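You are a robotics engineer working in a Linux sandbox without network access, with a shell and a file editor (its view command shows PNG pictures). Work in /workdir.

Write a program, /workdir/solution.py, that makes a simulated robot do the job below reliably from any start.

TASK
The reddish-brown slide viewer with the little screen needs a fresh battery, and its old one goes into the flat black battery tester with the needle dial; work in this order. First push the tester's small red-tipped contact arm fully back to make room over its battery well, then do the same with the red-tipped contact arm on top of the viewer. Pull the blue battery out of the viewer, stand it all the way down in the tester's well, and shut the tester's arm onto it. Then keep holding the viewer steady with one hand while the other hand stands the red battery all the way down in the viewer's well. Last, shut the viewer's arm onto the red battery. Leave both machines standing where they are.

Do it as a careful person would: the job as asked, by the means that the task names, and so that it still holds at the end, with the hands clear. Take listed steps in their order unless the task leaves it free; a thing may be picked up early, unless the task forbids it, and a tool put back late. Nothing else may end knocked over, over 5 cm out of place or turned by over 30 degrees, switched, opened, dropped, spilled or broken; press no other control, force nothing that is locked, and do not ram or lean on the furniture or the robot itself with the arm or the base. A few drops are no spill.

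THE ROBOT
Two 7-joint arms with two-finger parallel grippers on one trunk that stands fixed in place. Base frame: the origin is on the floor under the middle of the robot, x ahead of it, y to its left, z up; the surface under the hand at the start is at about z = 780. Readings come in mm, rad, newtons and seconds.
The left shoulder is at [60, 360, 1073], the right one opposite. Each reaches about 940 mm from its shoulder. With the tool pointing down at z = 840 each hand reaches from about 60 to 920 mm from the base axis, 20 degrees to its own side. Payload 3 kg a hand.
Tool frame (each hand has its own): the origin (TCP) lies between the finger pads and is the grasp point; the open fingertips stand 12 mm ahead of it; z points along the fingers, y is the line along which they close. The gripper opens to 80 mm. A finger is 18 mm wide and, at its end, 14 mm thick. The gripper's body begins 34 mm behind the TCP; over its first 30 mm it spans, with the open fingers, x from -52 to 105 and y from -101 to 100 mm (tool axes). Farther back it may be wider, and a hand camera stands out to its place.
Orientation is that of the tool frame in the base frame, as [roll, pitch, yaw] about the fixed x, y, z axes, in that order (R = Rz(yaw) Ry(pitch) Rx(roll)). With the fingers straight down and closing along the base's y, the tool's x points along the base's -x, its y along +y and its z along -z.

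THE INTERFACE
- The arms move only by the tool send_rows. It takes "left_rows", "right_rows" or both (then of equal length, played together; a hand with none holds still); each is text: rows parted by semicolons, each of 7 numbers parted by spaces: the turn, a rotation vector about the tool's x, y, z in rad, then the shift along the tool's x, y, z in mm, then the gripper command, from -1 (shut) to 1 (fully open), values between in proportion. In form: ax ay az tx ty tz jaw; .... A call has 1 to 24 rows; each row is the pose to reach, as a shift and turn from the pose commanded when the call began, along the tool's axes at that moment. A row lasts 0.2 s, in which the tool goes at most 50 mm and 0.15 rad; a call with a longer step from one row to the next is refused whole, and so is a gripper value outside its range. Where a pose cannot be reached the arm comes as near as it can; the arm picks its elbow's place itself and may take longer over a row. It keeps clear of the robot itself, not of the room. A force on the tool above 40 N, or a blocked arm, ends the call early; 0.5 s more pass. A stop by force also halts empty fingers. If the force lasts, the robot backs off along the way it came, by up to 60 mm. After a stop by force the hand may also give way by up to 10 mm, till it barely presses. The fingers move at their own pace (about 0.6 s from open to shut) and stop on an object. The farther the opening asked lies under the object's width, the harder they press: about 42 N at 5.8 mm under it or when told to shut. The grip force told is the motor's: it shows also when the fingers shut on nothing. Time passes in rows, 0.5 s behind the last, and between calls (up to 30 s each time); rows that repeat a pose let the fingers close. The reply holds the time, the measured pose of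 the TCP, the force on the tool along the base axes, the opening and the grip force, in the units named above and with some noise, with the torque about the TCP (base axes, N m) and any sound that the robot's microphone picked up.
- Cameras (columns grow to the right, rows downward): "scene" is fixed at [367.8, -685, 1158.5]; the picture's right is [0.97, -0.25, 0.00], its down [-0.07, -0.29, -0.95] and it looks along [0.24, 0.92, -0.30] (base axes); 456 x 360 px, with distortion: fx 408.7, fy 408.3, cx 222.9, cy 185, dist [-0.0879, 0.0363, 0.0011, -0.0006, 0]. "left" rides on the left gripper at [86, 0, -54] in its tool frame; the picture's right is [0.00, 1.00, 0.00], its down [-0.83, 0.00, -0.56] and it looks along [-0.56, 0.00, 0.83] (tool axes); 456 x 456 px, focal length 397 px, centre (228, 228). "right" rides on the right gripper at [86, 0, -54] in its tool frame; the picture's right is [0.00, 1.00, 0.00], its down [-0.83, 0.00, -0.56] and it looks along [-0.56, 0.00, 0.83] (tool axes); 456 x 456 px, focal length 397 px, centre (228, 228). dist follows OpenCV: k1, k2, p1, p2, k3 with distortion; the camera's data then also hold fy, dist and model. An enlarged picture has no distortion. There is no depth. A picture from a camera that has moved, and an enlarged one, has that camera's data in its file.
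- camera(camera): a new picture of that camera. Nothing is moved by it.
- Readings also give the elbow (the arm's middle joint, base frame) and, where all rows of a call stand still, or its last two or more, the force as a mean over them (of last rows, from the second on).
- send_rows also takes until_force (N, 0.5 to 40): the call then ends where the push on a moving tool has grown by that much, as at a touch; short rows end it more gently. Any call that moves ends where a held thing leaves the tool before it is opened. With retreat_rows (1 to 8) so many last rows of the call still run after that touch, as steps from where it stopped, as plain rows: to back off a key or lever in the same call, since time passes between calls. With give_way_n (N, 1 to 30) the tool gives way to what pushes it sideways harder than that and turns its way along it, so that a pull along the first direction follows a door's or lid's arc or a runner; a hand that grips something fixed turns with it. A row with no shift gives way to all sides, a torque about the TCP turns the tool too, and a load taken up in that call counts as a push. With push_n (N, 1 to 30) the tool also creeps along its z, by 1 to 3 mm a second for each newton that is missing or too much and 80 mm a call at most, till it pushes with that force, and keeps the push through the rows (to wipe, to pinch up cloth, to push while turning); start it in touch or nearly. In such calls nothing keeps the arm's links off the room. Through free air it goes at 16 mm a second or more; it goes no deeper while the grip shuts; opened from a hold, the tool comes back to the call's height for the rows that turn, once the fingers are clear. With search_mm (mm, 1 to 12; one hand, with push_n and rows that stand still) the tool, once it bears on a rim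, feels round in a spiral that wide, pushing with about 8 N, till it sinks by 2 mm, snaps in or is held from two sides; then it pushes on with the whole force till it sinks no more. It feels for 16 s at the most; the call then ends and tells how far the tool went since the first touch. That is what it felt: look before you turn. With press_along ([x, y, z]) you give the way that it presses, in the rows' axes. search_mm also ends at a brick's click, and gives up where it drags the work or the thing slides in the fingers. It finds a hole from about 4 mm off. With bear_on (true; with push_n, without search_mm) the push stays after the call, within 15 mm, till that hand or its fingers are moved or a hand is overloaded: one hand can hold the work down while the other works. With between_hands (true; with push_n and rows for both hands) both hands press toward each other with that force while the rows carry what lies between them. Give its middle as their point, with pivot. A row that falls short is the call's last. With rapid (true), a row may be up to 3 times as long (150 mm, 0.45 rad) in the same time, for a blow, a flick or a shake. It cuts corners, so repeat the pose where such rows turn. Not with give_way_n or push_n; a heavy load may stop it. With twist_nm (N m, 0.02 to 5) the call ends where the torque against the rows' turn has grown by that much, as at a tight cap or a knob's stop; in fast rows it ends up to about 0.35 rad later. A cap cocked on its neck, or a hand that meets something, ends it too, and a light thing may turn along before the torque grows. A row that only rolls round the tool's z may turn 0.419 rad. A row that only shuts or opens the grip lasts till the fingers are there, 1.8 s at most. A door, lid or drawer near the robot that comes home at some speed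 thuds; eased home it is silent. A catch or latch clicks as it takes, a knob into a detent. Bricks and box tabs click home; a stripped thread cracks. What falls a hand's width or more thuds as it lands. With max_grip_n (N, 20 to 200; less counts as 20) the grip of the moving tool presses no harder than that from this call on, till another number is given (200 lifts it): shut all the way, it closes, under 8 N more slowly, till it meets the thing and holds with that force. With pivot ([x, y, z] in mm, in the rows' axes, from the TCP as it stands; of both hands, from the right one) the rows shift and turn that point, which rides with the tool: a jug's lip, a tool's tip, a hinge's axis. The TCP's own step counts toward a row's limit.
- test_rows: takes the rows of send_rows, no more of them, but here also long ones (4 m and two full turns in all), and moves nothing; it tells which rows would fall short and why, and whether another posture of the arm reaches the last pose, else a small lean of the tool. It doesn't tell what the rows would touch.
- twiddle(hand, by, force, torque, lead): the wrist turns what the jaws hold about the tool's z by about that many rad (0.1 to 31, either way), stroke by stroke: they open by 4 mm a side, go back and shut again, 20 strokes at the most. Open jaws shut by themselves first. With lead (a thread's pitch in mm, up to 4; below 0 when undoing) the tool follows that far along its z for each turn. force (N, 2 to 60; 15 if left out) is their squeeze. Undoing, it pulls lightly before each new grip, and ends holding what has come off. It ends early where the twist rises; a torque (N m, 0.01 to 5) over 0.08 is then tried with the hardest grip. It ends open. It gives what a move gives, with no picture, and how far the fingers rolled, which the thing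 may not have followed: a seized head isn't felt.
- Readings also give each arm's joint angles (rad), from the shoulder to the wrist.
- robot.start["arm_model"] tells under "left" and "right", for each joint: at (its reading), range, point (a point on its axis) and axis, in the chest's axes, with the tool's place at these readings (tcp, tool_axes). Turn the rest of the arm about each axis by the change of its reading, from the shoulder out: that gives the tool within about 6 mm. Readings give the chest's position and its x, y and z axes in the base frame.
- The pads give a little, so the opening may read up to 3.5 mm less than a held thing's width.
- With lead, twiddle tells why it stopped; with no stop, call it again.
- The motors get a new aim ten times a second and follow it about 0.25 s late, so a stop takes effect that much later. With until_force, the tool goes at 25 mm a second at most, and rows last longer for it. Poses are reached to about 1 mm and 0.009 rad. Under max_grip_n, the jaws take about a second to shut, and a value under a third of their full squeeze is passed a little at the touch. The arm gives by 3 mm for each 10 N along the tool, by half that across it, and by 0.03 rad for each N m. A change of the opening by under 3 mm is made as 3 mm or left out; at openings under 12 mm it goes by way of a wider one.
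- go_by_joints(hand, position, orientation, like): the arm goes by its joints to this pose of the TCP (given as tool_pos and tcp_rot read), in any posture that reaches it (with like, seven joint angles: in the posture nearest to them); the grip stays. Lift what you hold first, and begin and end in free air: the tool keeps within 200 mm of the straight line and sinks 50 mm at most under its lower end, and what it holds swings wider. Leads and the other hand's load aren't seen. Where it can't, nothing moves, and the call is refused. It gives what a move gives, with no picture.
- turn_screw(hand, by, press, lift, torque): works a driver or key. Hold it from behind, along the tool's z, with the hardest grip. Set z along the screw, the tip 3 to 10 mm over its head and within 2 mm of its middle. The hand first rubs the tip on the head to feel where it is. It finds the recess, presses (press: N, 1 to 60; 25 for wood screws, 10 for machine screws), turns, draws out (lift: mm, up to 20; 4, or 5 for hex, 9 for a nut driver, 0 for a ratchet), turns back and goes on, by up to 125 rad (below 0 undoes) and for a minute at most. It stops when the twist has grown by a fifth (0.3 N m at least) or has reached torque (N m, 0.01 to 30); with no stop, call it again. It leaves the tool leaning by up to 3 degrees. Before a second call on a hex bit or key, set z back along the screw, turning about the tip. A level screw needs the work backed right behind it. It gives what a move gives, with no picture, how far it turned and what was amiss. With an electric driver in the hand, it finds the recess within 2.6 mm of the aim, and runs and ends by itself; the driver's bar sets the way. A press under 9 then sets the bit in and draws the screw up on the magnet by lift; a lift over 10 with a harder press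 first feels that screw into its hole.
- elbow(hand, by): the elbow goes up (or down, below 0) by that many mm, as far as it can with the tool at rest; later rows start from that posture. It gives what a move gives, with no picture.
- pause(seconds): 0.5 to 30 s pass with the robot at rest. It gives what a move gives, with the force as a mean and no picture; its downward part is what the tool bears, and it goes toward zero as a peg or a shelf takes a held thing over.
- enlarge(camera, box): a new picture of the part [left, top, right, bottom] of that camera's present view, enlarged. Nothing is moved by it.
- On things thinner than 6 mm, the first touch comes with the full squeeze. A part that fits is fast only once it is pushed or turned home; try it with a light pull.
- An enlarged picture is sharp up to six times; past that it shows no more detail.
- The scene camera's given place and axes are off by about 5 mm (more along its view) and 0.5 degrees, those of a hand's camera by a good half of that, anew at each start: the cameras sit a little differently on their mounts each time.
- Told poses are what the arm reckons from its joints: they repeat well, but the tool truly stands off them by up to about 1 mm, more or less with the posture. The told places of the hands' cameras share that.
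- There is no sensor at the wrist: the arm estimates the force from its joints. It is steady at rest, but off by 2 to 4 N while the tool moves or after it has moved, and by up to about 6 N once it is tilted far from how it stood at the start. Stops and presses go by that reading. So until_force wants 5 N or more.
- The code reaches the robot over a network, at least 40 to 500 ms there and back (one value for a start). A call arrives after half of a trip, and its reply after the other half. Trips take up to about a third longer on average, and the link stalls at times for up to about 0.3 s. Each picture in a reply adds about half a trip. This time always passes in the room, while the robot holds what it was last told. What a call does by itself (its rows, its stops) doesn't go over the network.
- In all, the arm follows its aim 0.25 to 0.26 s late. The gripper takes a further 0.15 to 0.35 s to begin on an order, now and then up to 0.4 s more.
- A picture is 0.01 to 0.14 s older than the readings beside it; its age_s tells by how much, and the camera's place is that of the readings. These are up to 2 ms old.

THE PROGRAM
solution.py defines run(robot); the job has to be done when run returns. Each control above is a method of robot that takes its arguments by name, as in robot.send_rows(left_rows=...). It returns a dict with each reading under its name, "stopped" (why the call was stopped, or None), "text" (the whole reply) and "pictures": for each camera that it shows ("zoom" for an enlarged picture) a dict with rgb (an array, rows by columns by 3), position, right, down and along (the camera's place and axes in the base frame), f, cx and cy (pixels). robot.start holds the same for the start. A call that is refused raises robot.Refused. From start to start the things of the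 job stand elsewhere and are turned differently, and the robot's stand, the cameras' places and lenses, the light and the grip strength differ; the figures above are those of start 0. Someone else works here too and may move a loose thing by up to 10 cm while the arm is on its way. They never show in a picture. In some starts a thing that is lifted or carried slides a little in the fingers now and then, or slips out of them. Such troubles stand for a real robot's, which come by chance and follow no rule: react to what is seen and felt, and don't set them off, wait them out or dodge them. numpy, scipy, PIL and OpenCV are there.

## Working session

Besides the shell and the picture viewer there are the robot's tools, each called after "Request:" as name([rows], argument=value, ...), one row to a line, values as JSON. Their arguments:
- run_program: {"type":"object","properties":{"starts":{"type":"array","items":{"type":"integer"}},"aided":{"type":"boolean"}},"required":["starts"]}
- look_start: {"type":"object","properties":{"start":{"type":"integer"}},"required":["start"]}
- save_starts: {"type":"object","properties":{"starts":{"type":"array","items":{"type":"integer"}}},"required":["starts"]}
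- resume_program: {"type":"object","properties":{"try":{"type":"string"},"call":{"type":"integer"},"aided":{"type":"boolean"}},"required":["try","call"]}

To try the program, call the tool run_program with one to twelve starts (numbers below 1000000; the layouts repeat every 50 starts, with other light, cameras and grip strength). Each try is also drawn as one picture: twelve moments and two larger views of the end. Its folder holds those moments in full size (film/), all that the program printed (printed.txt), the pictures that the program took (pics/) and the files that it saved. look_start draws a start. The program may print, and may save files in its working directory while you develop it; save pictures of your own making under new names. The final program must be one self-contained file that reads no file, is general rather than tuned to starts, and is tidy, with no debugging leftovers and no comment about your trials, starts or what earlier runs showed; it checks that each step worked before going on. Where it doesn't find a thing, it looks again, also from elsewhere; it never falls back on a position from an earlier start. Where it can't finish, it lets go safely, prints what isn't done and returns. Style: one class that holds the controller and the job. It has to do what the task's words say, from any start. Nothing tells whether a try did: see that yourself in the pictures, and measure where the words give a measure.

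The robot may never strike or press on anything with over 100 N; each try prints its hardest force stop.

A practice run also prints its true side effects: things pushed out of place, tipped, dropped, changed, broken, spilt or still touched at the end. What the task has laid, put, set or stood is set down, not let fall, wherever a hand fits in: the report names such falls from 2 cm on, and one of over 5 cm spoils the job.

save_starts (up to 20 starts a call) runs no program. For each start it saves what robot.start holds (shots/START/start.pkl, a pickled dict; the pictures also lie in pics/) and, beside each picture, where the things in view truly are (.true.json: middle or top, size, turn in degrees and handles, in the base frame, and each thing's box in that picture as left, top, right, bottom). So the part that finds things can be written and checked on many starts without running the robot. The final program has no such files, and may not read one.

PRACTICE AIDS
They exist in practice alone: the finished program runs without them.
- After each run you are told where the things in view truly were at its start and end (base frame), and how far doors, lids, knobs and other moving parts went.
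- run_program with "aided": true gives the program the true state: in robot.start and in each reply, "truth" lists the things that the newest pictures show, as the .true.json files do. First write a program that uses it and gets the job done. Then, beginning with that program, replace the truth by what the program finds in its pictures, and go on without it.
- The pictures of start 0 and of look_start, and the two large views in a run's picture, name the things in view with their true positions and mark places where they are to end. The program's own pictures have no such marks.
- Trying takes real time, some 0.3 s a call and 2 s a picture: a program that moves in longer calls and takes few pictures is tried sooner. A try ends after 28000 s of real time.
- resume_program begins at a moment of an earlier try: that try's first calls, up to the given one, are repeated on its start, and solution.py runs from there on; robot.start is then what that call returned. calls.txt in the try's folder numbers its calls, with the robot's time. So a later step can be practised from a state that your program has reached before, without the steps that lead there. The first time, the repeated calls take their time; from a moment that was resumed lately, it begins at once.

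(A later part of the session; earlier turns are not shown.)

Request:
run_program(starts=[0,3,4,5,6,7,8,9,22,39,61,62], aided=true)

```text
start 0: the program ran to its end; ended at 206 s after 99 calls; force stops 0; side effects: none; picture: runs/011_start0/film.png
truly, at the start (base frame, mm): tester contact arm middle [627.0, 90.0, 846.0], turned to -0.0 degrees (shut 0.0, open 100.0); viewer contact arm middle [630.0, -75.0, 877.0], turned to 1.8 degrees (shut 0.0, open 100.0); battery middle [637.0, -78.0, 850.0], turned 69.0 degrees; tester well top [635.0, 90.0, 795.0], turned -90.0 degrees; slide viewer middle [636.0, -33.0, 827.0], turned -111.0 degrees; battery middle [545.0, -213.0, 805.0], turned -114.0 degrees; viewer battery well top [637.0, -78.0, 825.0], turned -111.0 degrees; test key middle [610.0, 152.0, 824.0], slid to -0.0 (shut 0.0, open 4.0); battery tester middle [630.0, 130.0, 812.0], turned -90.0 degrees; viewer switch middle [574.0, -51.0, 816.0], turned to 0.0 degrees (shut 0.0, open 60.0); old statement middle [772.0, 110.0, 780.0], turned -92.0 degrees; book plate middle [772.0, 285.0, 780.0], turned -88.0 degrees; stamp pad middle [600.0, 500.0, 787.0], turned 90.0 degrees; tare key middle [752.0, 436.0, 805.0], slid to -0.0 (shut 0.0, open 4.0)
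truly, at the end (base frame, mm): tester contact arm middle [629.0, 90.0, 847.0], turned to 1.6 degrees (shut 0.0, open 100.0); viewer contact arm middle [662.0, -87.0, 903.0], turned to 100.0 degrees (shut 0.0, open 100.0); battery middle [638.0, 89.0, 820.0], turned 100.0 degrees; tester well top [637.0, 90.0, 795.0], turned -89.0 degrees; slide viewer middle [636.0, -33.0, 827.0], turned -111.0 degrees; battery middle [498.0, -243.0, 805.0], turned -117.0 degrees; viewer battery well top [638.0, -78.0, 825.0], turned -111.0 degrees; test key middle [611.0, 152.0, 824.0], slid to -0.0 (shut 0.0, open 4.0); battery tester middle [631.0, 130.0, 812.0], turned -89.0 degrees; viewer switch middle [574.0, -51.0, 816.0], turned to 0.0 degrees (shut 0.0, open 60.0)
truly, parts that move: tester contact arm turns from 0 (shut) to 100 (open) degrees: -0 at the start, -0 to 100 on the way, 1.6 at the end; viewer contact arm turns from 0 (shut) to 100 (open) degrees: 1.8 at the start, 1.5 to 100 on the way, 100 at the end; test key slides from 0 (shut) to 4 (open) mm: -0 at the start, -0 to -0 on the way, -0 at the end; viewer switch turns from 0 (shut) to 60 (open) degrees: 0 at the start, 0 to 0 on the way, 0 at the end; tare key slides from 0 (shut) to 4 (open) mm: -0 at the start, -0 to -0 on the way, -0 at the end; adding machine zero key slides from 0 (shut) to 4 (open) mm: -0 at the start, -0 to -0 on the way, -0 at the end; repeat switch slides from 0 (shut) to 30 (open) mm: 0 at the start, 0 to 0 on the way, 0 at the end

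start 3: the program ran to its end; ended at 208 s after 122 calls; force stops 0; side effects: none; picture: runs/011_start3/film.png
truly, at the start (base frame, mm): tester contact arm middle [577.0, 140.0, 846.0], turned to -0.0 degrees (shut 0.0, open 100.0); viewer contact arm middle [621.0, -169.0, 877.0], turned to 1.8 degrees (shut 0.0, open 100.0); battery middle [621.0, -176.0, 850.0], turned 0.0 degrees; tester well top [585.0, 140.0, 795.0], turned -90.0 degrees; slide viewer middle [662.0, -159.0, 827.0], turned 180.0 degrees; battery middle [626.0, -23.0, 805.0], turned 22.0 degrees; viewer battery well top [621.0, -176.0, 825.0], turned 180.0 degrees; test key middle [560.0, 202.0, 824.0], slid to -0.0 (shut 0.0, open 4.0); viewer switch middle [623.0, -108.0, 816.0], turned to 0.0 degrees (shut 0.0, open 60.0); battery tester middle [580.0, 180.0, 812.0], turned -90.0 degrees; old statement middle [722.0, 160.0, 780.0], turned -92.0 degrees; book plate middle [722.0, 335.0, 780.0], turned -88.0 degrees; seed envelope middle [850.0, 160.0, 780.0], turned -89.0 degrees; record card middle [850.0, 335.0, 780.0], turned -90.0 degrees
truly, at the end (base frame, mm): tester contact arm middle [580.0, 140.0, 847.0], turned to 1.7 degrees (shut 0.0, open 100.0); viewer contact arm middle [622.0, -169.0, 877.0], turned to 1.5 degrees (shut 0.0, open 100.0); battery middle [588.0, 140.0, 820.0], turned 88.0 degrees; tester well top [587.0, 140.0, 795.0], turned -89.0 degrees; slide viewer middle [663.0, -160.0, 827.0], turned 180.0 degrees; battery middle [622.0, -177.0, 850.0], turned -1.0 degrees; viewer battery well top [622.0, -177.0, 825.0], turned 180.0 degrees; viewer switch middle [624.0, -108.0, 816.0], turned to 0.0 degrees (shut 0.0, open 60.0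); rubber stamp middle [875.0, -120.0, 819.0], turned -90.0 degrees; rechargeable battery middle [800.0, -340.0, 805.0], turned -71.0 degrees; rechargeable battery middle [800.0, -385.0, 805.0], turned -180.0 degrees; battery middle [800.0, -430.0, 805.0], turned -157.0 degrees; old statement middle [722.0, 160.0, 780.0], turned -92.0 degrees; seed envelope middle [850.0, 160.0, 780.0], turned -89.0 degrees; battery tester middle [582.0, 180.0, 812.0], turned -89.0 degrees; test key middle [561.0, 202.0, 824.0], slid to -0.0 (shut 0.0, open 4.0)
truly, parts that move: tester contact arm turns from 0 (shut) to 100 (open) degrees: -0 at the start, -0 to 100 on the way, 1.7 at the end; viewer contact arm turns from 0 (shut) to 100 (open) degrees: 1.8 at the start, 1.1 to 100 on the way, 1.5 at the end; test key slides from 0 (shut) to 4 (open) mm: -0 at the start, -0 to -0 on the way, -0 at the end; viewer switch turns from 0 (shut) to 60 (open) degrees: 0 at the start, 0 to 0 on the way, 0 at the end; tare key slides from 0 (shut) to 4 (open) mm: -0 at the start, -0 to -0 on the way, -0 at the end

start 4: the program ran to its end; ended at 193 s after 125 calls; force stops 0; side effects: none; picture: runs/011_start4/film.png
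truly, at the start (base frame, mm): tester contact arm middle [577.0, 140.0, 846.0], turned to -0.0 degrees (shut 0.0, open 100.0); viewer contact arm middle [653.0, -28.0, 877.0], turned to 1.8 degrees (shut 0.0, open 100.0); battery middle [646.0, -24.0, 850.0], turned -118.0 degrees; tester well top [585.0, 140.0, 795.0], turned -90.0 degrees; slide viewer middle [643.0, -69.0, 827.0], turned 62.0 degrees; battery middle [514.0, 14.0, 805.0], turned -174.0 degrees; viewer battery well top [646.0, -25.0, 825.0], turned 62.0 degrees; viewer switch middle [706.0, -58.0, 816.0], turned to 0.0 degrees (shut 0.0, open 60.0); test key middle [560.0, 202.0, 824.0], slid to -0.0 (shut 0.0, open 4.0); rechargeable battery middle [800.0, -340.0, 805.0], turned -71.0 degrees; battery tester middle [580.0, 180.0, 812.0], turned -90.0 degrees; book plate middle [722.0, 335.0, 780.0], turned -88.0 degrees; rechargeable battery middle [800.0, -385.0, 805.0], turned -180.0 degrees; tare key middle [702.0, 486.0, 805.0], slid to -0.0 (shut 0.0, open 4.0); staple strip middle [865.0, -230.0, 783.0], turned -90.0 degrees; rubber stamp middle [875.0, -120.0, 819.0], turned -90.0 degrees
truly, at the end (base frame, mm): tester contact arm middle [578.0, 140.0, 847.0], turned to 1.7 degrees (shut 0.0, open 100.0); viewer contact arm middle [653.0, -27.0, 877.0], turned to 1.7 degrees (shut 0.0, open 100.0); battery middle [586.0, 140.0, 820.0], turned 88.0 degrees; tester well top [585.0, 140.0, 795.0], turned -90.0 degrees; slide viewer middle [643.0, -68.0, 827.0], turned 63.0 degrees; battery middle [646.0, -23.0, 850.0], turned -155.0 degrees; viewer battery well top [646.0, -23.0, 825.0], turned 63.0 degrees; viewer switch middle [707.0, -56.0, 816.0], turned to 0.0 degrees (shut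 0.0, open 60.0); rubber stamp middle [875.0, -120.0, 819.0], turned -90.0 degrees; old statement middle [722.0, 160.0, 780.0], turned -92.0 degrees; battery tester middle [580.0, 180.0, 812.0], turned -90.0 degrees; test key middle [560.0, 202.0, 824.0], slid to -0.0 (shut 0.0, open 4.0); seed envelope middle [850.0, 160.0, 780.0], turned -89.0 degrees; book plate middle [722.0, 335.0, 780.0], turned -88.0 degrees
truly, parts that move: tester contact arm turns from 0 (shut) to 100 (open) degrees: -0 at the start, -0 to 100 on the way, 1.7 at the end; viewer contact arm turns from 0 (shut) to 100 (open) degrees: 1.8 at the start, 1.1 to 100 on the way, 1.7 at the end; viewer switch turns from 0 (shut) to 60 (open) degrees: 0 at the start, 0 to 0 on the way, 0 at the end; test key slides from 0 (shut) to 4 (open) mm: -0 at the start, -0 to -0 on the way, -0 at the end; tare key slides from 0 (shut) to 4 (open) mm: -0 at the start, -0 to -0 on the way, -0 at the end; seal press lever turns from 0 (shut) to 36 (open) degrees: -0 at the start, -0 to -0 on the way, -0 at the end

start 5: the program ran to its end; ended at 221 s after 124 calls; force stops 0; side effects: none; picture: runs/011_start5/film.png
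truly, at the start (base frame, mm): tester contact arm middle [577.0, 140.0, 846.0], turned to -0.0 degrees (shut 0.0, open 100.0); viewer contact arm middle [636.0, -278.0, 877.0], turned to 1.8 degrees (shut 0.0, open 100.0); battery middle [633.0, -284.0, 850.0], turned -28.0 degrees; tester well top [585.0, 140.0, 795.0], turned -90.0 degrees; slide viewer middle [677.0, -288.0, 827.0], turned 152.0 degrees; battery middle [487.0, -114.0, 805.0], turned 86.0 degrees; viewer battery well top [633.0, -284.0, 825.0], turned 152.0 degrees; test key middle [560.0, 202.0, 824.0], slid to -0.0 (shut 0.0, open 4.0); battery tester middle [580.0, 180.0, 812.0], turned -90.0 degrees; viewer switch middle [667.0, -225.0, 816.0], turned to 0.0 degrees (shut 0.0, open 60.0); old statement middle [722.0, 160.0, 780.0], turned -92.0 degrees; book plate middle [722.0, 335.0, 780.0], turned -88.0 degrees
truly, at the end (base frame, mm): tester contact arm middle [601.0, 146.0, 847.0], turned to 1.4 degrees (shut 0.0, open 100.0); viewer contact arm middle [639.0, -279.0, 877.0], turned to 1.4 degrees (shut 0.0, open 100.0); battery middle [608.0, 147.0, 820.0], turned 65.0 degrees; tester well top [609.0, 146.0, 795.0], turned -87.0 degrees; slide viewer middle [680.0, -289.0, 827.0], turned 153.0 degrees; battery middle [637.0, -287.0, 850.0], turned 140.0 degrees; viewer battery well top [636.0, -286.0, 825.0], turned 153.0 degrees; viewer switch middle [669.0, -226.0, 816.0], turned to 0.0 degrees (shut 0.0, open 60.0); rechargeable battery middle [800.0, -340.0, 805.0], turned -71.0 degrees; rechargeable battery middle [800.0, -385.0, 805.0], turned -180.0 degrees; battery middle [800.0, -430.0, 805.0], turned -157.0 degrees; staple strip middle [865.0, -300.0, 783.0], turned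 -76.0 degrees; staple strip middle [865.0, -265.0, 783.0], turned -83.0 degrees; staple strip middle [865.0, -230.0, 783.0], turned -90.0 degrees; coin saucer middle [770.0, -560.0, 789.0], turned 90.0 degrees; coin middle [909.0, -452.0, 781.0], turned -109.0 degrees
truly, parts that move: tester contact arm turns from 0 (shut) to 100 (open) degrees: -0 at the start, -0 to 100 on the way, 1.4 at the end; viewer contact arm turns from 0 (shut) to 100 (open) degrees: 1.8 at the start, 1.3 to 100 on the way, 1.4 at the end; test key slides from 0 (shut) to 4 (open) mm: -0 at the start, -0 to -0 on the way, -0 at the end; viewer switch turns from 0 (shut) to 60 (open) degrees: 0 at the start, 0 to 0 on the way, 0 at the end; tare key slides from 0 (shut) to 4 (open) mm: -0 at the start, -0 to -0 on the way, -0 at the end

start 6: the program ran to its end; ended at 200 s after 126 calls; force stops 0; side effects: none; picture: runs/011_start6/film.png
truly, at the start (base frame, mm): tester contact arm middle [577.0, 140.0, 846.0], turned to -0.0 degrees (shut 0.0, open 100.0); viewer contact arm middle [528.0, -333.0, 877.0], turned to 1.8 degrees (shut 0.0, open 100.0); battery middle [534.0, -337.0, 850.0], turned 56.0 degrees; tester well top [585.0, 140.0, 795.0], turned -90.0 degrees; slide viewer middle [542.0, -293.0, 827.0], turned -124.0 degrees; battery middle [462.0, 219.0, 805.0], turned -92.0 degrees; viewer battery well top [534.0, -337.0, 825.0], turned -124.0 degrees; test key middle [560.0, 202.0, 824.0], slid to -0.0 (shut 0.0, open 4.0); battery tester middle [580.0, 180.0, 812.0], turned -90.0 degrees; old statement middle [722.0, 160.0, 780.0], turned -92.0 degrees; viewer switch middle [478.0, -297.0, 816.0], turned to 0.0 degrees (shut 0.0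, open 60.0); book plate middle [722.0, 335.0, 780.0], turned -88.0 degrees; seed envelope middle [850.0, 160.0, 780.0], turned -89.0 degrees; record card middle [850.0, 335.0, 780.0], turned -90.0 degrees
truly, at the end (base frame, mm): viewer contact arm middle [529.0, -339.0, 877.0], turned to 1.4 degrees (shut 0.0, open 100.0); slide viewer middle [544.0, -299.0, 827.0], turned -125.0 degrees; battery middle [535.0, -341.0, 850.0], turned 160.0 degrees; viewer battery well top [535.0, -343.0, 825.0], turned -125.0 degrees; viewer switch middle [480.0, -301.0, 816.0], turned to 0.0 degrees (shut 0.0, open 60.0); rechargeable battery middle [800.0, -340.0, 805.0], turned -71.0 degrees
truly, parts that move: tester contact arm turns from 0 (shut) to 100 (open) degrees: -0 at the start, -0 to 100 on the way, 1.3 at the end; viewer contact arm turns from 0 (shut) to 100 (open) degrees: 1.8 at the start, 1 to 100 on the way, 1.4 at the end; test key slides from 0 (shut) to 4 (open) mm: -0 at the start, -0 to -0 on the way, -0 at the end; viewer switch turns from 0 (shut) to 60 (open) degrees: 0 at the start, 0 to 0 on the way, 0 at the end; tare key slides from 0 (shut) to 4 (open) mm: -0 at the start, -0 to -0 on the way, -0 at the end

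start 7: the program ran to its end; ended at 244 s after 127 calls; force stops 0; side effects: none; picture: runs/011_start7/film.png
truly, at the start (base frame, mm): tester contact arm middle [677.0, 240.0, 846.0], turned to -0.0 degrees (shut 0.0, open 100.0); viewer contact arm middle [685.0, -142.0, 877.0], turned to 1.8 degrees (shut 0.0, open 100.0); battery middle [691.0, -147.0, 850.0], turned 50.0 degrees; tester well top [685.0, 240.0, 795.0], turned -90.0 degrees; slide viewer middle [703.0, -104.0, 827.0], turned -130.0 degrees; battery middle [722.0, 143.0, 805.0], turned -52.0 degrees; viewer battery well top [691.0, -147.0, 825.0], turned -130.0 degrees; viewer switch middle [639.0, -102.0, 816.0], turned to 0.0 degrees (shut 0.0, open 60.0); test key middle [660.0, 302.0, 824.0], slid to -0.0 (shut 0.0, open 4.0); battery tester middle [680.0, 280.0, 812.0], turned -90.0 degrees; rechargeable battery middle [900.0, -240.0, 805.0], turned -71.0 degrees; rechargeable battery middle [900.0, -285.0, 805.0], turned -180.0 degrees; battery middle [900.0, -330.0, 805.0], turned -157.0 degrees; old statement middle [822.0, 260.0, 780.0], turned -92.0 degrees; sorting table middle drawer middle [711.0, -100.0, 683.0], slid to 0.0 (shut 0.0, open 288.0)
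truly, at the end (base frame, mm): tester contact arm middle [683.0, 243.0, 847.0], turned to 1.8 degrees (shut 0.0, open 100.0); viewer contact arm middle [686.0, -143.0, 877.0], turned to 1.6 degrees (shut 0.0, open 100.0); battery middle [692.0, 243.0, 820.0], turned 125.0 degrees; tester well top [691.0, 242.0, 795.0], turned -94.0 degrees; slide viewer middle [704.0, -104.0, 827.0], turned -129.0 degrees; battery middle [692.0, -147.0, 850.0], turned -152.0 degrees; viewer battery well top [691.0, -147.0, 825.0], turned -129.0 degrees; viewer switch middle [639.0, -102.0, 816.0], turned to 0.0 degrees (shut 0.0, open 60.0); sorting table middle drawer middle [711.0, -100.0, 683.0], slid to 0.0 (shut 0.0, open 288.0); rubber stamp middle [975.0, -20.0, 819.0], turned -90.0 degrees; rechargeable battery middle [900.0, -240.0, 805.0], turned -71.0 degrees; staple strip middle [965.0, -130.0, 783.0], turned -90.0 degrees; staple strip middle [965.0, -165.0, 783.0], turned -83.0 degrees; old statement middle [822.0, 260.0, 780.0], turned -92.0 degrees; battery tester middle [689.0, 282.0, 812.0], turned -94.0 degrees; test key middle [670.0, 306.0, 824.0], slid to -0.0 (shut 0.0, open 4.0)
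truly, parts that move: tester contact arm turns from 0 (shut) to 100 (open) degrees: -0 at the start, -0 to 100 on the way, 1.8 at the end; viewer contact arm turns from 0 (shut) to 100 (open) degrees: 1.8 at the start, 1.2 to 100 on the way, 1.6 at the end; viewer switch turns from 0 (shut) to 60 (open) degrees: 0 at the start, 0 to 0 on the way, 0 at the end; test key slides from 0 (shut) to 4 (open) mm: -0 at the start, -0 to -0 on the way, -0 at the end; sorting table middle drawer slides from 0 (shut) to 288 (open) mm: 0 at the start, 0 to 0 on the way, 0 at the end; sorting table left drawer slides from 0 (shut) to 288 (open) mm: 0 at the start, 0 to 0 on the way, 0 at the end; tare key slides from 0 (shut) to 4 (open) mm: -0 at the start, -0 to -0 on the way, -0 at the end

start 8: the program ran to its end; ended at 221 s after 129 calls; force stops 0; side effects: none; picture: runs/011_start8/film.png
truly, at the start (base frame, mm): tester contact arm middle [577.0, 190.0, 846.0], turned to -0.0 degrees (shut 0.0, open 100.0); viewer contact arm middle [665.0, -14.0, 877.0], turned to 1.8 degrees (shut 0.0, open 100.0); battery middle [669.0, -20.0, 850.0], turned 27.0 degrees; tester well top [585.0, 190.0, 795.0], turned -90.0 degrees; slide viewer middle [698.0, 14.0, 827.0], turned -153.0 degrees; battery middle [442.0, 263.0, 805.0], turned -177.0 degrees; viewer battery well top [669.0, -20.0, 825.0], turned -153.0 degrees; test key middle [560.0, 252.0, 824.0], slid to -0.0 (shut 0.0, open 4.0); viewer switch middle [640.0, 42.0, 816.0], turned to 0.0 degrees (shut 0.0, open 60.0); battery tester middle [580.0, 230.0, 812.0], turned -90.0 degrees; rechargeable battery middle [800.0, -290.0, 805.0], turned -71.0 degrees; rubber stamp middle [875.0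, -70.0, 819.0], turned -90.0 degrees; staple strip middle [865.0, -180.0, 783.0], turned -90.0 degrees; staple strip middle [865.0, -215.0, 783.0], turned -83.0 degrees; rechargeable battery middle [800.0, -335.0, 805.0], turned -180.0 degrees; staple strip middle [865.0, -250.0, 783.0], turned -76.0 degrees
truly, at the end (base frame, mm): tester contact arm middle [578.0, 190.0, 847.0], turned to 1.5 degrees (shut 0.0, open 100.0); viewer contact arm middle [667.0, -17.0, 877.0], turned to 1.4 degrees (shut 0.0, open 100.0); battery middle [587.0, 191.0, 820.0], turned 81.0 degrees; tester well top [586.0, 190.0, 795.0], turned -90.0 degrees; slide viewer middle [698.0, 10.0, 827.0], turned -153.0 degrees; battery middle [669.0, -25.0, 850.0], turned -40.0 degrees; viewer battery well top [670.0, -24.0, 825.0], turned -153.0 degrees; viewer switch middle [640.0, 38.0, 816.0], turned to 0.0 degrees (shut 0.0, open 60.0); rubber stamp middle [875.0, -70.0, 819.0], turned -90.0 degrees; old statement middle [722.0, 210.0, 780.0], turned -92.0 degrees; battery tester middle [581.0, 230.0, 812.0], turned -90.0 degrees; seed envelope middle [850.0, 210.0, 780.0], turned -89.0 degrees; test key middle [561.0, 252.0, 824.0], slid to -0.0 (shut 0.0, open 4.0); staple strip middle [865.0, -180.0, 783.0], turned -90.0 degrees; seal press lever middle [1060.0, 41.0, 873.0], turned to -0.0 degrees (shut 0.0, open 36.0); seal press middle [1045.0, 40.0, 817.0], turned -85.0 degrees
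truly, parts that move: tester contact arm turns from 0 (shut) to 100 (open) degrees: -0 at the start, -0 to 100 on the way, 1.5 at the end; viewer contact arm turns from 0 (shut) to 100 (open) degrees: 1.8 at the start, 1.2 to 100 on the way, 1.4 at the end; test key slides from 0 (shut) to 4 (open) mm: -0 at the start, -0 to -0 on the way, -0 at the end; viewer switch turns from 0 (shut) to 60 (open) degrees: 0 at the start, 0 to 0 on the way, 0 at the end; sorting table left drawer slides from 0 (shut) to 288 (open) mm: 0 at the start, 0 to 0 on the way, 0 at the end; tare key slides from 0 (shut) to 4 (open) mm: -0 at the start, -0 to -0 on the way, -0 at the end; seal press lever turns from 0 (shut) to 36 (open) degrees: -0 at the start, -0 to -0 on the way, -0 at the end

start 9: the program ran to its end; ended at 209 s after 123 calls; force stops 0; side effects: none; picture: runs/011_start9/film.png
truly, at the start (base frame, mm): tester contact arm middle [577.0, 90.0, 846.0], turned to -0.0 degrees (shut 0.0, open 100.0); viewer contact arm middle [540.0, -110.0, 877.0], turned to 1.8 degrees (shut 0.0, open 100.0); battery middle [533.0, -110.0, 850.0], turned -90.0 degrees; tester well top [585.0, 90.0, 795.0], turned -90.0 degrees; slide viewer middle [550.0, -151.0, 827.0], turned 90.0 degrees; battery middle [442.0, 93.0, 805.0], turned 129.0 degrees; viewer battery well top [533.0, -110.0, 825.0], turned 90.0 degrees; test key middle [560.0, 152.0, 824.0], slid to -0.0 (shut 0.0, open 4.0); viewer switch middle [602.0, -112.0, 816.0], turned to 0.0 degrees (shut 0.0, open 60.0); battery tester middle [580.0, 130.0, 812.0], turned -90.0 degrees; book plate middle [722.0, 285.0, 780.0], turned -88.0 degrees; old statement middle [722.0, 110.0, 780.0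], turned -92.0 degrees; tare key middle [702.0, 436.0, 805.0], slid to -0.0 (shut 0.0, open 4.0)
truly, at the end (base frame, mm): tester contact arm middle [580.0, 90.0, 847.0], turned to 1.5 degrees (shut 0.0, open 100.0); viewer contact arm middle [541.0, -110.0, 877.0], turned to 1.4 degrees (shut 0.0, open 100.0); battery middle [586.0, 90.0, 820.0], turned 79.0 degrees; tester well top [587.0, 90.0, 795.0], turned -90.0 degrees; slide viewer middle [551.0, -151.0, 827.0], turned 90.0 degrees; battery middle [534.0, -110.0, 850.0], turned 119.0 degrees; viewer battery well top [534.0, -110.0, 825.0], turned 90.0 degrees; viewer switch middle [602.0, -112.0, 816.0], turned to 0.0 degrees (shut 0.0, open 60.0); battery tester middle [582.0, 130.0, 812.0], turned -90.0 degrees; test key middle [562.0, 152.0, 824.0], slid to -0.0 (shut 0.0, open 4.0); old statement middle [722.0, 110.0, 780.0], turned -92.0 degrees
truly, parts that move: tester contact arm turns from 0 (shut) to 100 (open) degrees: -0 at the start, -0 to 100 on the way, 1.5 at the end; viewer contact arm turns from 0 (shut) to 100 (open) degrees: 1.8 at the start, 1.1 to 100 on the way, 1.4 at the end; test key slides from 0 (shut) to 4 (open) mm: -0 at the start, -0 to -0 on the way, -0 at the end; viewer switch turns from 0 (shut) to 60 (open) degrees: 0 at the start, 0 to 0 on the way, 0 at the end; tare key slides from 0 (shut) to 4 (open) mm: -0 at the start, -0 to -0 on the way, -0 at the end; adding machine plus key slides from 0 (shut) to 4 (open) mm: -0 at the start, -0 to -0 on the way, -0 at the end

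start 22: the program ran to its end; ended at 232 s after 133 calls; force stops 0; side effects: none; picture: runs/011_start22/film.png
truly, at the start (base frame, mm): tester contact arm middle [577.0, 140.0, 846.0], turned to -0.0 degrees (shut 0.0, open 100.0); viewer contact arm middle [719.0, -138.0, 877.0], turned to 1.8 degrees (shut 0.0, open 100.0); battery middle [711.0, -140.0, 850.0], turned -76.0 degrees; tester well top [585.0, 140.0, 795.0], turned -90.0 degrees; slide viewer middle [739.0, -175.0, 827.0], turned 104.0 degrees; battery middle [630.0, 63.0, 805.0], turned 3.0 degrees; viewer battery well top [711.0, -140.0, 825.0], turned 104.0 degrees; test key middle [560.0, 202.0, 824.0], slid to -0.0 (shut 0.0, open 4.0); battery tester middle [580.0, 180.0, 812.0], turned -90.0 degrees; rechargeable battery middle [800.0, -340.0, 805.0], turned -71.0 degrees; rechargeable battery middle [800.0, -385.0, 805.0], turned -180.0 degrees; old statement middle [722.0, 160.0, 780.0], turned -92.0 degrees; staple strip middle [865.0, -230.0, 783.0], turned -90.0 degrees; staple strip middle [865.0, -265.0, 783.0], turned -83.0 degrees; battery middle [800.0, -430.0, 805.0], turned -157.0 degrees; rubber stamp middle [875.0, -120.0, 819.0], turned -90.0 degrees
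truly, at the end (base frame, mm): tester contact arm middle [577.0, 141.0, 847.0], turned to 1.4 degrees (shut 0.0, open 100.0); viewer contact arm middle [719.0, -138.0, 877.0], turned to 1.5 degrees (shut 0.0, open 100.0); battery middle [585.0, 141.0, 820.0], turned 78.0 degrees; tester well top [585.0, 141.0, 795.0], turned -91.0 degrees; slide viewer middle [739.0, -176.0, 827.0], turned 104.0 degrees; battery middle [712.0, -141.0, 850.0], turned 30.0 degrees; viewer battery well top [712.0, -140.0, 825.0], turned 104.0 degrees; viewer switch middle [779.0, -125.0, 816.0], turned to 0.0 degrees (shut 0.0, open 60.0); rechargeable battery middle [800.0, -340.0, 805.0], turned -71.0 degrees; staple strip middle [865.0, -230.0, 783.0], turned -90.0 degrees; rubber stamp middle [875.0, -120.0, 819.0], turned -90.0 degrees; staple strip middle [865.0, -265.0, 783.0], turned -83.0 degrees; staple strip middle [865.0, -300.0, 783.0], turned -76.0 degrees; rechargeable battery middle [800.0, -385.0, 805.0], turned -180.0 degrees; sorting table middle drawer middle [611.0, -200.0, 683.0], slid to 0.0 (shut 0.0, open 288.0); old statement middle [722.0, 160.0, 780.0], turned -92.0 degrees
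truly, parts that move: tester contact arm turns from 0 (shut) to 100 (open) degrees: -0 at the start, -0 to 100 on the way, 1.4 at the end; viewer contact arm turns from 0 (shut) to 100 (open) degrees: 1.8 at the start, 1.2 to 100 on the way, 1.5 at the end; test key slides from 0 (shut) to 4 (open) mm: -0 at the start, -0 to -0 on the way, -0 at the end; sorting table left drawer slides from 0 (shut) to 288 (open) mm: 0 at the start, 0 to 0 on the way, 0 at the end; tare key slides from 0 (shut) to 4 (open) mm: -0 at the start, -0 to -0 on the way, -0 at the end; viewer switch turns from 0 (shut) to 60 (open) degrees: 0 at the start, 0 to 0 on the way, 0 at the end; sorting table middle drawer slides from 0 (shut) to 288 (open) mm: 0 at the start, 0 to 0 on the way, 0 at the end; desk stapler lever turns from 0 (shut) to 36 (open) degrees: -0 at the start, -0 to -0 on the way, -0 at the end

start 39: the program ran to its end; ended at 238 s after 128 calls; force stops 0; side effects: none; picture: runs/011_start39/film.png
truly, at the start (base frame, mm): tester contact arm middle [577.0, 140.0, 846.0], turned to -0.0 degrees (shut 0.0, open 100.0); viewer contact arm middle [776.0, -150.0, 877.0], turned to 1.8 degrees (shut 0.0, open 100.0); battery middle [769.0, -148.0, 850.0], turned -112.0 degrees; tester well top [585.0, 140.0, 795.0], turned -90.0 degrees; slide viewer middle [770.0, -192.0, 827.0], turned 68.0 degrees; battery middle [590.0, -127.0, 805.0], turned -118.0 degrees; viewer battery well top [769.0, -148.0, 825.0], turned 68.0 degrees; test key middle [560.0, 202.0, 824.0], slid to -0.0 (shut 0.0, open 4.0); battery tester middle [580.0, 180.0, 812.0], turned -90.0 degrees; old statement middle [722.0, 160.0, 780.0], turned -92.0 degrees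; book plate middle [722.0, 335.0, 780.0], turned -88.0 degrees; rechargeable battery middle [800.0, -340.0, 805.0], turned -71.0 degrees; tare key middle [702.0, 486.0, 805.0], slid to -0.0 (shut 0.0, open 4.0); viewer switch middle [832.0, -175.0, 816.0], turned to 0.0 degrees (shut 0.0, open 60.0); rechargeable battery middle [800.0, -385.0, 805.0], turned -180.0 degrees; seed envelope middle [850.0, 160.0, 780.0], turned -89.0 degrees
truly, at the end (base frame, mm): tester contact arm middle [578.0, 140.0, 847.0], turned to 1.5 degrees (shut 0.0, open 100.0); viewer contact arm middle [776.0, -150.0, 877.0], turned to 1.7 degrees (shut 0.0, open 100.0); battery middle [585.0, 140.0, 820.0], turned 80.0 degrees; tester well top [586.0, 140.0, 795.0], turned -90.0 degrees; slide viewer middle [771.0, -192.0, 827.0], turned 69.0 degrees; battery middle [770.0, -147.0, 850.0], turned -124.0 degrees; viewer battery well top [769.0, -147.0, 825.0], turned 69.0 degrees; viewer switch middle [833.0, -174.0, 816.0], turned to 0.0 degrees (shut 0.0, open 60.0); staple strip middle [865.0, -230.0, 783.0], turned -90.0 degrees; rubber stamp middle [875.0, -120.0, 819.0], turned -90.0 degrees; staple strip middle [865.0, -265.0, 783.0], turned -83.0 degrees; rechargeable battery middle [800.0, -340.0, 805.0], turned -71.0 degrees; staple strip middle [865.0, -300.0, 783.0], turned -76.0 degrees; rechargeable battery middle [800.0, -385.0, 805.0], turned -180.0 degrees; battery middle [800.0, -430.0, 805.0], turned -157.0 degrees; number wheel middle [1005.0, -370.0, 832.0], turned to 0.0 degrees (shut 0.0, open 270.0)
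truly, parts that move: tester contact arm turns from 0 (shut) to 100 (open) degrees: -0 at the start, -0 to 100 on the way, 1.5 at the end; viewer contact arm turns from 0 (shut) to 100 (open) degrees: 1.8 at the start, 1.1 to 100 on the way, 1.7 at the end; test key slides from 0 (shut) to 4 (open) mm: -0 at the start, -0 to -0 on the way, -0 at the end; tare key slides from 0 (shut) to 4 (open) mm: -0 at the start, -0 to -0 on the way, -0 at the end; viewer switch turns from 0 (shut) to 60 (open) degrees: 0 at the start, 0 to 0 on the way, 0 at the end; number wheel turns from 0 (shut) to 270 (open) degrees: 0 at the start, 0 to 0 on the way, 0 at the end; desk stapler lever turns from 0 (shut) to 36 (open) degrees: -0 at the start, -0 to -0 on the way, -0 at the end

start 61: the program ran to its end; ended at 198 s after 127 calls; force stops 0; side effects: none; picture: runs/011_start61/film.png
truly, at the start (base frame, mm): tester contact arm middle [627.0, 90.0, 846.0], turned to -0.0 degrees (shut 0.0, open 100.0); viewer contact arm middle [459.0, -102.0, 877.0], turned to 1.8 degrees (shut 0.0, open 100.0); battery middle [458.0, -110.0, 850.0], turned -11.0 degrees; tester well top [635.0, 90.0, 795.0], turned -90.0 degrees; slide viewer middle [502.0, -101.0, 827.0], turned 169.0 degrees; battery middle [544.0, 107.0, 805.0], turned 34.0 degrees; viewer battery well top [458.0, -110.0, 825.0], turned 169.0 degrees; test key middle [610.0, 152.0, 824.0], slid to -0.0 (shut 0.0, open 4.0); battery tester middle [630.0, 130.0, 812.0], turned -90.0 degrees; book plate middle [772.0, 285.0, 780.0], turned -88.0 degrees; tare key middle [752.0, 436.0, 805.0], slid to -0.0 (shut 0.0, open 4.0); stamp pad middle [600.0, 500.0, 787.0], turned 90.0 degrees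; sorting table middle drawer middle [661.0, -250.0, 683.0], slid to 0.0 (shut 0.0, open 288.0); old statement middle [772.0, 110.0, 780.0], turned -92.0 degrees
truly, at the end (base frame, mm): tester contact arm middle [630.0, 89.0, 847.0], turned to 1.5 degrees (shut 0.0, open 100.0); viewer contact arm middle [461.0, -102.0, 877.0], turned to 1.4 degrees (shut 0.0, open 100.0); battery middle [635.0, 89.0, 820.0], turned 87.0 degrees; tester well top [637.0, 89.0, 795.0], turned -90.0 degrees; slide viewer middle [504.0, -100.0, 827.0], turned 169.0 degrees; battery middle [460.0, -110.0, 850.0], turned 30.0 degrees; viewer battery well top [460.0, -110.0, 825.0], turned 169.0 degrees; viewer switch middle [475.0, -42.0, 816.0], turned to 0.0 degrees (shut 0.0, open 60.0); battery tester middle [632.0, 129.0, 812.0], turned -90.0 degrees; test key middle [612.0, 151.0, 824.0], slid to -0.0 (shut 0.0, open 4.0); sorting table middle drawer middle [661.0, -250.0, 683.0], slid to 0.0 (shut 0.0, open 288.0); old statement middle [772.0, 110.0, 780.0], turned -92.0 degrees; rubber stamp middle [925.0, -170.0, 819.0], turned -90.0 degrees; sorting table left drawer middle [661.0, 257.0, 683.0], slid to 0.0 (shut 0.0, open 288.0)
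truly, parts that move: tester contact arm turns from 0 (shut) to 100 (open) degrees: -0 at the start, -0 to 100 on the way, 1.5 at the end; viewer contact arm turns from 0 (shut) to 100 (open) degrees: 1.8 at the start, 1.2 to 100 on the way, 1.4 at the end; test key slides from 0 (shut) to 4 (open) mm: -0 at the start, -0 to -0 on the way, -0 at the end; tare key slides from 0 (shut) to 4 (open) mm: -0 at the start, -0 to -0 on the way, -0 at the end; sorting table middle drawer slides from 0 (shut) to 288 (open) mm: 0 at the start, 0 to 0 on the way, 0 at the end; viewer switch turns from 0 (shut) to 60 (open) degrees: 0 at the start, 0 to 0 on the way, 0 at the end; sorting table left drawer slides from 0 (shut) to 288 (open) mm: 0 at the start, 0 to 0 on the way, 0 at the end

start 62: the program ran to its end; ended at 221 s after 125 calls; force stops 0; side effects: none; picture: runs/011_start62/film.png
truly, at the start (base frame, mm): tester contact arm middle [577.0, 240.0, 846.0], turned to -0.0 degrees (shut 0.0, open 100.0); viewer contact arm middle [683.0, -168.0, 877.0], turned to 1.8 degrees (shut 0.0, open 100.0); battery middle [679.0, -161.0, 850.0], turned -145.0 degrees; tester well top [585.0, 240.0, 795.0], turned -90.0 degrees; slide viewer middle [655.0, -199.0, 827.0], turned 35.0 degrees; battery middle [684.0, 126.0, 805.0], turned -61.0 degrees; viewer battery well top [678.0, -161.0, 825.0], turned 35.0 degrees; test key middle [560.0, 302.0, 824.0], slid to -0.0 (shut 0.0, open 4.0); battery tester middle [580.0, 280.0, 812.0], turned -90.0 degrees; viewer switch middle [716.0, -219.0, 816.0], turned to 0.0 degrees (shut 0.0, open 60.0); old statement middle [722.0, 260.0, 780.0], turned -92.0 degrees; rechargeable battery middle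 [800.0, -240.0, 805.0], turned -71.0 degrees; rechargeable battery middle [800.0, -285.0, 805.0], turned -180.0 degrees; battery middle [800.0, -330.0, 805.0], turned -157.0 degrees; book plate middle [722.0, 435.0, 780.0], turned -88.0 degrees; staple strip middle [865.0, -200.0, 783.0], turned -76.0 degrees
truly, at the end (base frame, mm): tester contact arm middle [578.0, 241.0, 847.0], turned to 1.7 degrees (shut 0.0, open 100.0); viewer contact arm middle [684.0, -169.0, 877.0], turned to 1.6 degrees (shut 0.0, open 100.0); battery middle [586.0, 241.0, 820.0], turned 59.0 degrees; tester well top [586.0, 241.0, 795.0], turned -90.0 degrees; slide viewer middle [657.0, -201.0, 827.0], turned 36.0 degrees; battery middle [679.0, -162.0, 850.0], turned -13.0 degrees; viewer battery well top [680.0, -163.0, 825.0], turned 36.0 degrees; viewer switch middle [719.0, -220.0, 816.0], turned to 0.0 degrees (shut 0.0, open 60.0); rechargeable battery middle [800.0, -240.0, 805.0], turned -71.0 degrees; rechargeable battery middle [800.0, -285.0, 805.0], turned -180.0 degrees; battery middle [800.0, -330.0, 805.0], turned -157.0 degrees; staple strip middle [865.0, -165.0, 783.0], turned -83.0 degrees; staple strip middle [865.0, -130.0, 783.0], turned -90.0 degrees; staple strip middle [865.0, -200.0, 783.0], turned -76.0 degrees; rubber stamp middle [875.0, -20.0, 819.0], turned -90.0 degrees; coin saucer middle [770.0, -460.0, 789.0], turned 90.0 degrees
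truly, parts that move: tester contact arm turns from 0 (shut) to 100 (open) degrees: -0 at the start, -0 to 100 on the way, 1.7 at the end; viewer contact arm turns from 0 (shut) to 100 (open) degrees: 1.8 at the start, 1 to 100 on the way, 1.6 at the end; test key slides from 0 (shut) to 4 (open) mm: -0 at the start, -0 to -0 on the way, -0 at the end; viewer switch turns from 0 (shut) to 60 (open) degrees: 0 at the start, 0 to 0 on the way, 0 at the end; tare key slides from 0 (shut) to 4 (open) mm: -0 at the start, -0 to -0 on the way, -0 at the end
```

```bash
cd /workdir && cat runs/011_start0/log.txt | cut -c1-260; echo; cat runs/011_start5/log.txt | cut -c1-260
```

```text
 42.0  55 calibrated
 42.0  56 plan right [ 32.  35. 180.] 34 [-62.  24.] [68. 44.  0.]
 51.3  67 touch [0.3 0.1 0. ] [-1.7, 1.0, -0.2] True
 53.0  70 hold [ 0.8  0.  -0.2] [-5.1, 1.4, 17.1] None
 63.8  95 swept True None [0.5, -3.1, -1.5]
 65.6  99 end [ 0.3 -1.3  0.8] None [-3.8, -3.7, -0.6]
 67.8 105 after tester {'tester': 100.0, 'viewer': 1.8} [([637.0, -78.0, 850.0], 0), ([545.0, -213.0, 805.0], 0)]
 69.6 109 plan right [108.  52. 180.] 35 [-40. -13.] [54. 46.  0.]
 82.8 127 touch [-0.  -0.2  0.2] [-0.7, 0.5, 1.1] True
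 84.5 131 hold [ 2.3 -0.7 -0.2] [-1.9, 0.9, 18.1] None
 93.0 151 swept True None [-0.5, -2.5, -4.4]
 94.5 155 end [-0.6 -1.7 -0. ] None [-2.7, 0.5, -2.9]
 96.2 160 after viewer {'tester': 100.0, 'viewer': 100.0} [([637.0, -78.0, 850.0], 0), ([545.0, -213.0, 805.0], 0)]
 98.1 164 plan right [-12.   9. 180.] 26 [-93. -49.] [134.  43.   0.]
106.1 174 hop left True None [-0.02  0.01  0.06  0.01  0.17 -0.01 -0.16]
109.7 180 touch [0.4 0.3 0.2] [-1.2, -0.3, 1.3] True
111.4 184 hold [ 0.4  0.4 -0. ] [-2.3, 1.6, 18.3] None
122.8 214 grasped 24.8 41.3 [0.2, -3.3, -0.2]
125.5 221 lift [-0.1, -1.1, -2.0] None 24.8
125.5 223 lifted None {'tester': 100.0, 'viewer': 100.0} [([638.0, -78.0, 935.0], 0), ([545.0, -213.0, 805.0], 0)]
139.4 251 down [ 0.6 -1.1  0.4] stopped in row 12 (right hand): the force on the tool changed by as much as was asked; the commanded pose now lies on the row's line, as far along as the tool got [-0.2, 0.7, -0.4]
142.7 256 placed tester {'tester': 100.0, 'viewer': 100.0} [([638.0, 89.0, 820.0], 0), ([545.0, -213.0, 805.0], 0)]
142.7 257 plan right [ 41.  11. 180.] 32 [-94.  -3.] [ 60.  71. 180.]
155.2 273 touch [ 0.  -0.7  0. ] [-3.5, 0.8, 0.7] True
156.9 277 hold [ 1.7 -0.2 -0.3] [-3.4, 2.0, 17.4] None
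168.4 304 swept True None [0.9, 0.4, -1.5]
170.9 311 end [ 0.2  0.5 -2.5] None [-0.2, 0.1, 9.5]
172.7 317 after tester {'tester': 1.4, 'viewer': 100.0} [([638.0, 89.0, 820.0], 0), ([545.0, -213.0, 805.0], 0)]
188.9 340 grasped 0.0 32.9 [0.4, -0.5, 1.4]
192.4 345 lift [0.8, 2.1, -0.7] None 0.0
199.7 356 lifted lost {'tester': 1.6, 'viewer': 100.0} [([638.0, 89.0, 820.0], 0), ([498.0, -243.0, 805.0], 0)]
205.6 364 lifted lost {'tester': 1.6, 'viewer': 100.0} [([638.0, 89.0, 820.0], 0), ([498.0, -243.0, 805.0], 0)]

 28.5  38 calibrated
 28.5  39 plan right [108.  41. 180.] 30 [-61.  24.] [61. 37.  0.]
 39.3  53 touch [ 0.2 -0.1  0.4] [-0.6, 0.0, 2.2] True
 40.8  56 hold [0.7 0.  0.4] [-4.3, -0.1, 18.7] None
 48.4  71 swept True None [-0.4, -2.5, -1.7]
 49.8  74 end [-0.2 -1.2  0.4] None [-1.4, -1.2, 0.4]
 51.1  78 after tester {'tester': 100.0, 'viewer': 1.8} [([633.0, -284.0, 850.0], 0), ([487.0, -114.0, 805.0], 0)]
 52.5  81 plan left [ 75.  48. 180.] 34 [-71. -31.] [324.  33.   0.]
 62.1  96 touch [ 0.1 -0.2  0.1] [0.4, -1.9, 2.2] True
 63.6  99 hold [ 0.9 -0.3  0. ] [-5.8, -2.3, 18.3] None
 72.7 125 swept True None [-0.5, 0.6, -1.0]
 74.2 129 end [ 0.  -1.4  0.4] None [2.0, 1.9, 1.4]
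 75.5 133 after viewer {'tester': 100.0, 'viewer': 100.0} [([635.0, -285.0, 850.0], 0), ([487.0, -114.0, 805.0], 0), ([800.0, -430.0, 805.0], 0)]
 76.9 136 plan left [21. 34.  0.] 46 [-91.  11.] [284.  42.   0.]
 82.3 144 touch [-0.1 -0.1  0.5] [1.4, -2.3, -0.3] True
 83.8 147 hold [ 0.1 -0.1  0.3] [-4.5, -1.3, 17.8] None
 92.2 171 grasped 24.5 38.9 [-0.2, 0.2, 1.0]
 94.4 177 lift [-0.3, 1.0, 0.0] None 24.5
 94.4 178 lifted None {'tester': 100.0, 'viewer': 100.0} [([636.0, -286.0, 935.0], 0), ([487.0, -114.0, 805.0], 0), ([800.0, -430.0, 805.0], 0)]
106.6 203 MOVED tester (587.0, 140.0) (606.0, 138.0)
108.8 208 down [ 0.8  1.  20.1] stopped in row 6 (left hand): the force on the tool changed by as much as was asked; the commanded pose now lies on the row's line, as far along as the tool got [-0.7, -1.0, 2.0]
126.1 255 TEXT ['the left tool went since the first touch: [3.3, 5.3, -0.9]'] ['the left tool went since the first touch']
126.1 255 search [ 3.8  5.6 18.9] None 0.288, 1.538, 0.857, 1.41, -2.354]
right_elbow: [324.0, -362.9, 1266.0]
left joints allow a turn about the tool's z of: [5.76, -2.793]
the left tool went since the first touch: [3.3, 5.3, -0.9]
chest position: [-0.2, 0.1, 1073.0]
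chest axes: [[1.0, 0.0, 0.0002], [0.0, 1.0, 0.0], [-0.0002, 0.0, 1.0]]
128.9 260 MOVED tester (606.0, 138.0) (608.0, 146.0)
128.9 260 placed tester {'tester': 100.0, 'viewer': 100.0} [([608.0, 147.0, 820.0], 0), ([487.0, -114.0, 805.0], 0), ([800.0, -430.0, 805.0], 0)]
128.9 261 plan right [ 39.  22. 180.] 35 [-91.  22.] [80. 43.  0.]
141.1 277 touch [ 0.  -0.6  0.4] [-0.4, 0.0, 1.6] True
142.6 281 hold [ 0.3 -0.5  0.4] [-5.2, 2.4, 20.7] None
149.8 299 swept True None [0.2, -3.3, 1.7]
152.1 305 end [ 0.1  0.3 -2. ] None [-4.0, -4.1, 9.1]
153.6 310 after tester {'tester': 1.3, 'viewer': 100.0} [([608.0, 147.0, 820.0], 0), ([487.0, -114.0, 805.0], 0)]
170.0 334 grasped 24.5 39.4 [0.2, -0.4, 2.0]
172.2 338 lift [1.3, -0.5, -0.3] None 24.5
172.2 339 lifted None {'tester': 1.4, 'viewer': 100.0} [([608.0, 147.0, 820.0], 0), ([487.0, -114.0, 890.0], 0)]
172.2 340 plan left [21. 34.  0.] 33 [-77.  14.] [287.  35.   0.]
179.1 352 touch [ 0.4 -0.3  0.2] [0.4, -1.4, 0.2] True
180.6 356 hold [ 0.8 -0.3  0.1] [-3.1, -1.5, 17.1] None
188.1 378 down [ 0.1 -0.2 -0.1] None [-0.6, 0.1, 4.5]
192.4 391 placed viewer {'tester': 1.4, 'viewer': 100.0} [([608.0, 147.0, 820.0], 0), ([637.0, -287.0, 850.0], 0), ([800.0, -430.0, 805.0], 0)]
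192.4 391 held [-4.0, -1.5, 19.5]
193.7 394 plan left [87. 33.  0.] 29 [-45. -10.] [311.  55.   0.]
204.6 407 touch [ 0.  -0.1  0.3] [0.8, -0.3, -0.9] True
206.0 411 hold [2.3 0.1 0.2] [-1.0, -2.0, 21.9] None
215.9 434 swept True None [0.4, -0.8, 0.2]
218.2 440 end [-0.2  1.1 -1.8] None [-0.7, -1.3, 7.9]
219.9 444 after viewer {'tester': 1.4, 'viewer': 1.3} [([608.0, 147.0, 820.0], 0), ([637.0, -287.0, 850.0], 0), ([800.0, -430.0, 805.0], 0)]
```

```bash
cd /workdir && grep -h -E "TEXT|STOP|MOVED|refused" runs/011_start*/log.txt | cut -c11-200 | sed -E 's/[0-9]+\.[0-9]+/N/g' | sort | uniq -c | sort -rn | head -40
```

```text
      4 MOVED tester (N, N) (N, N)
      3 MOVED viewer (N, -N) (N, -N)
      1 TEXT ['the right tool went since the first touch: [N, N, -N]'] ['the right tool went since the first touch']
      1 TEXT ['the right tool went since the first touch: [-N, N, -N]'] ['the right tool went since the first touch']
      1 TEXT ['the left tool went since the first touch: [N, N, -N]'] ['the left tool went since the first touch']
      1 STOP stopped in row 2 (right hand): it sank and bears again, or is held from two sides; the commanded pos [N -N N]
      1 MOVED red [544. 107. 780.] [523.  18. 780.]
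```

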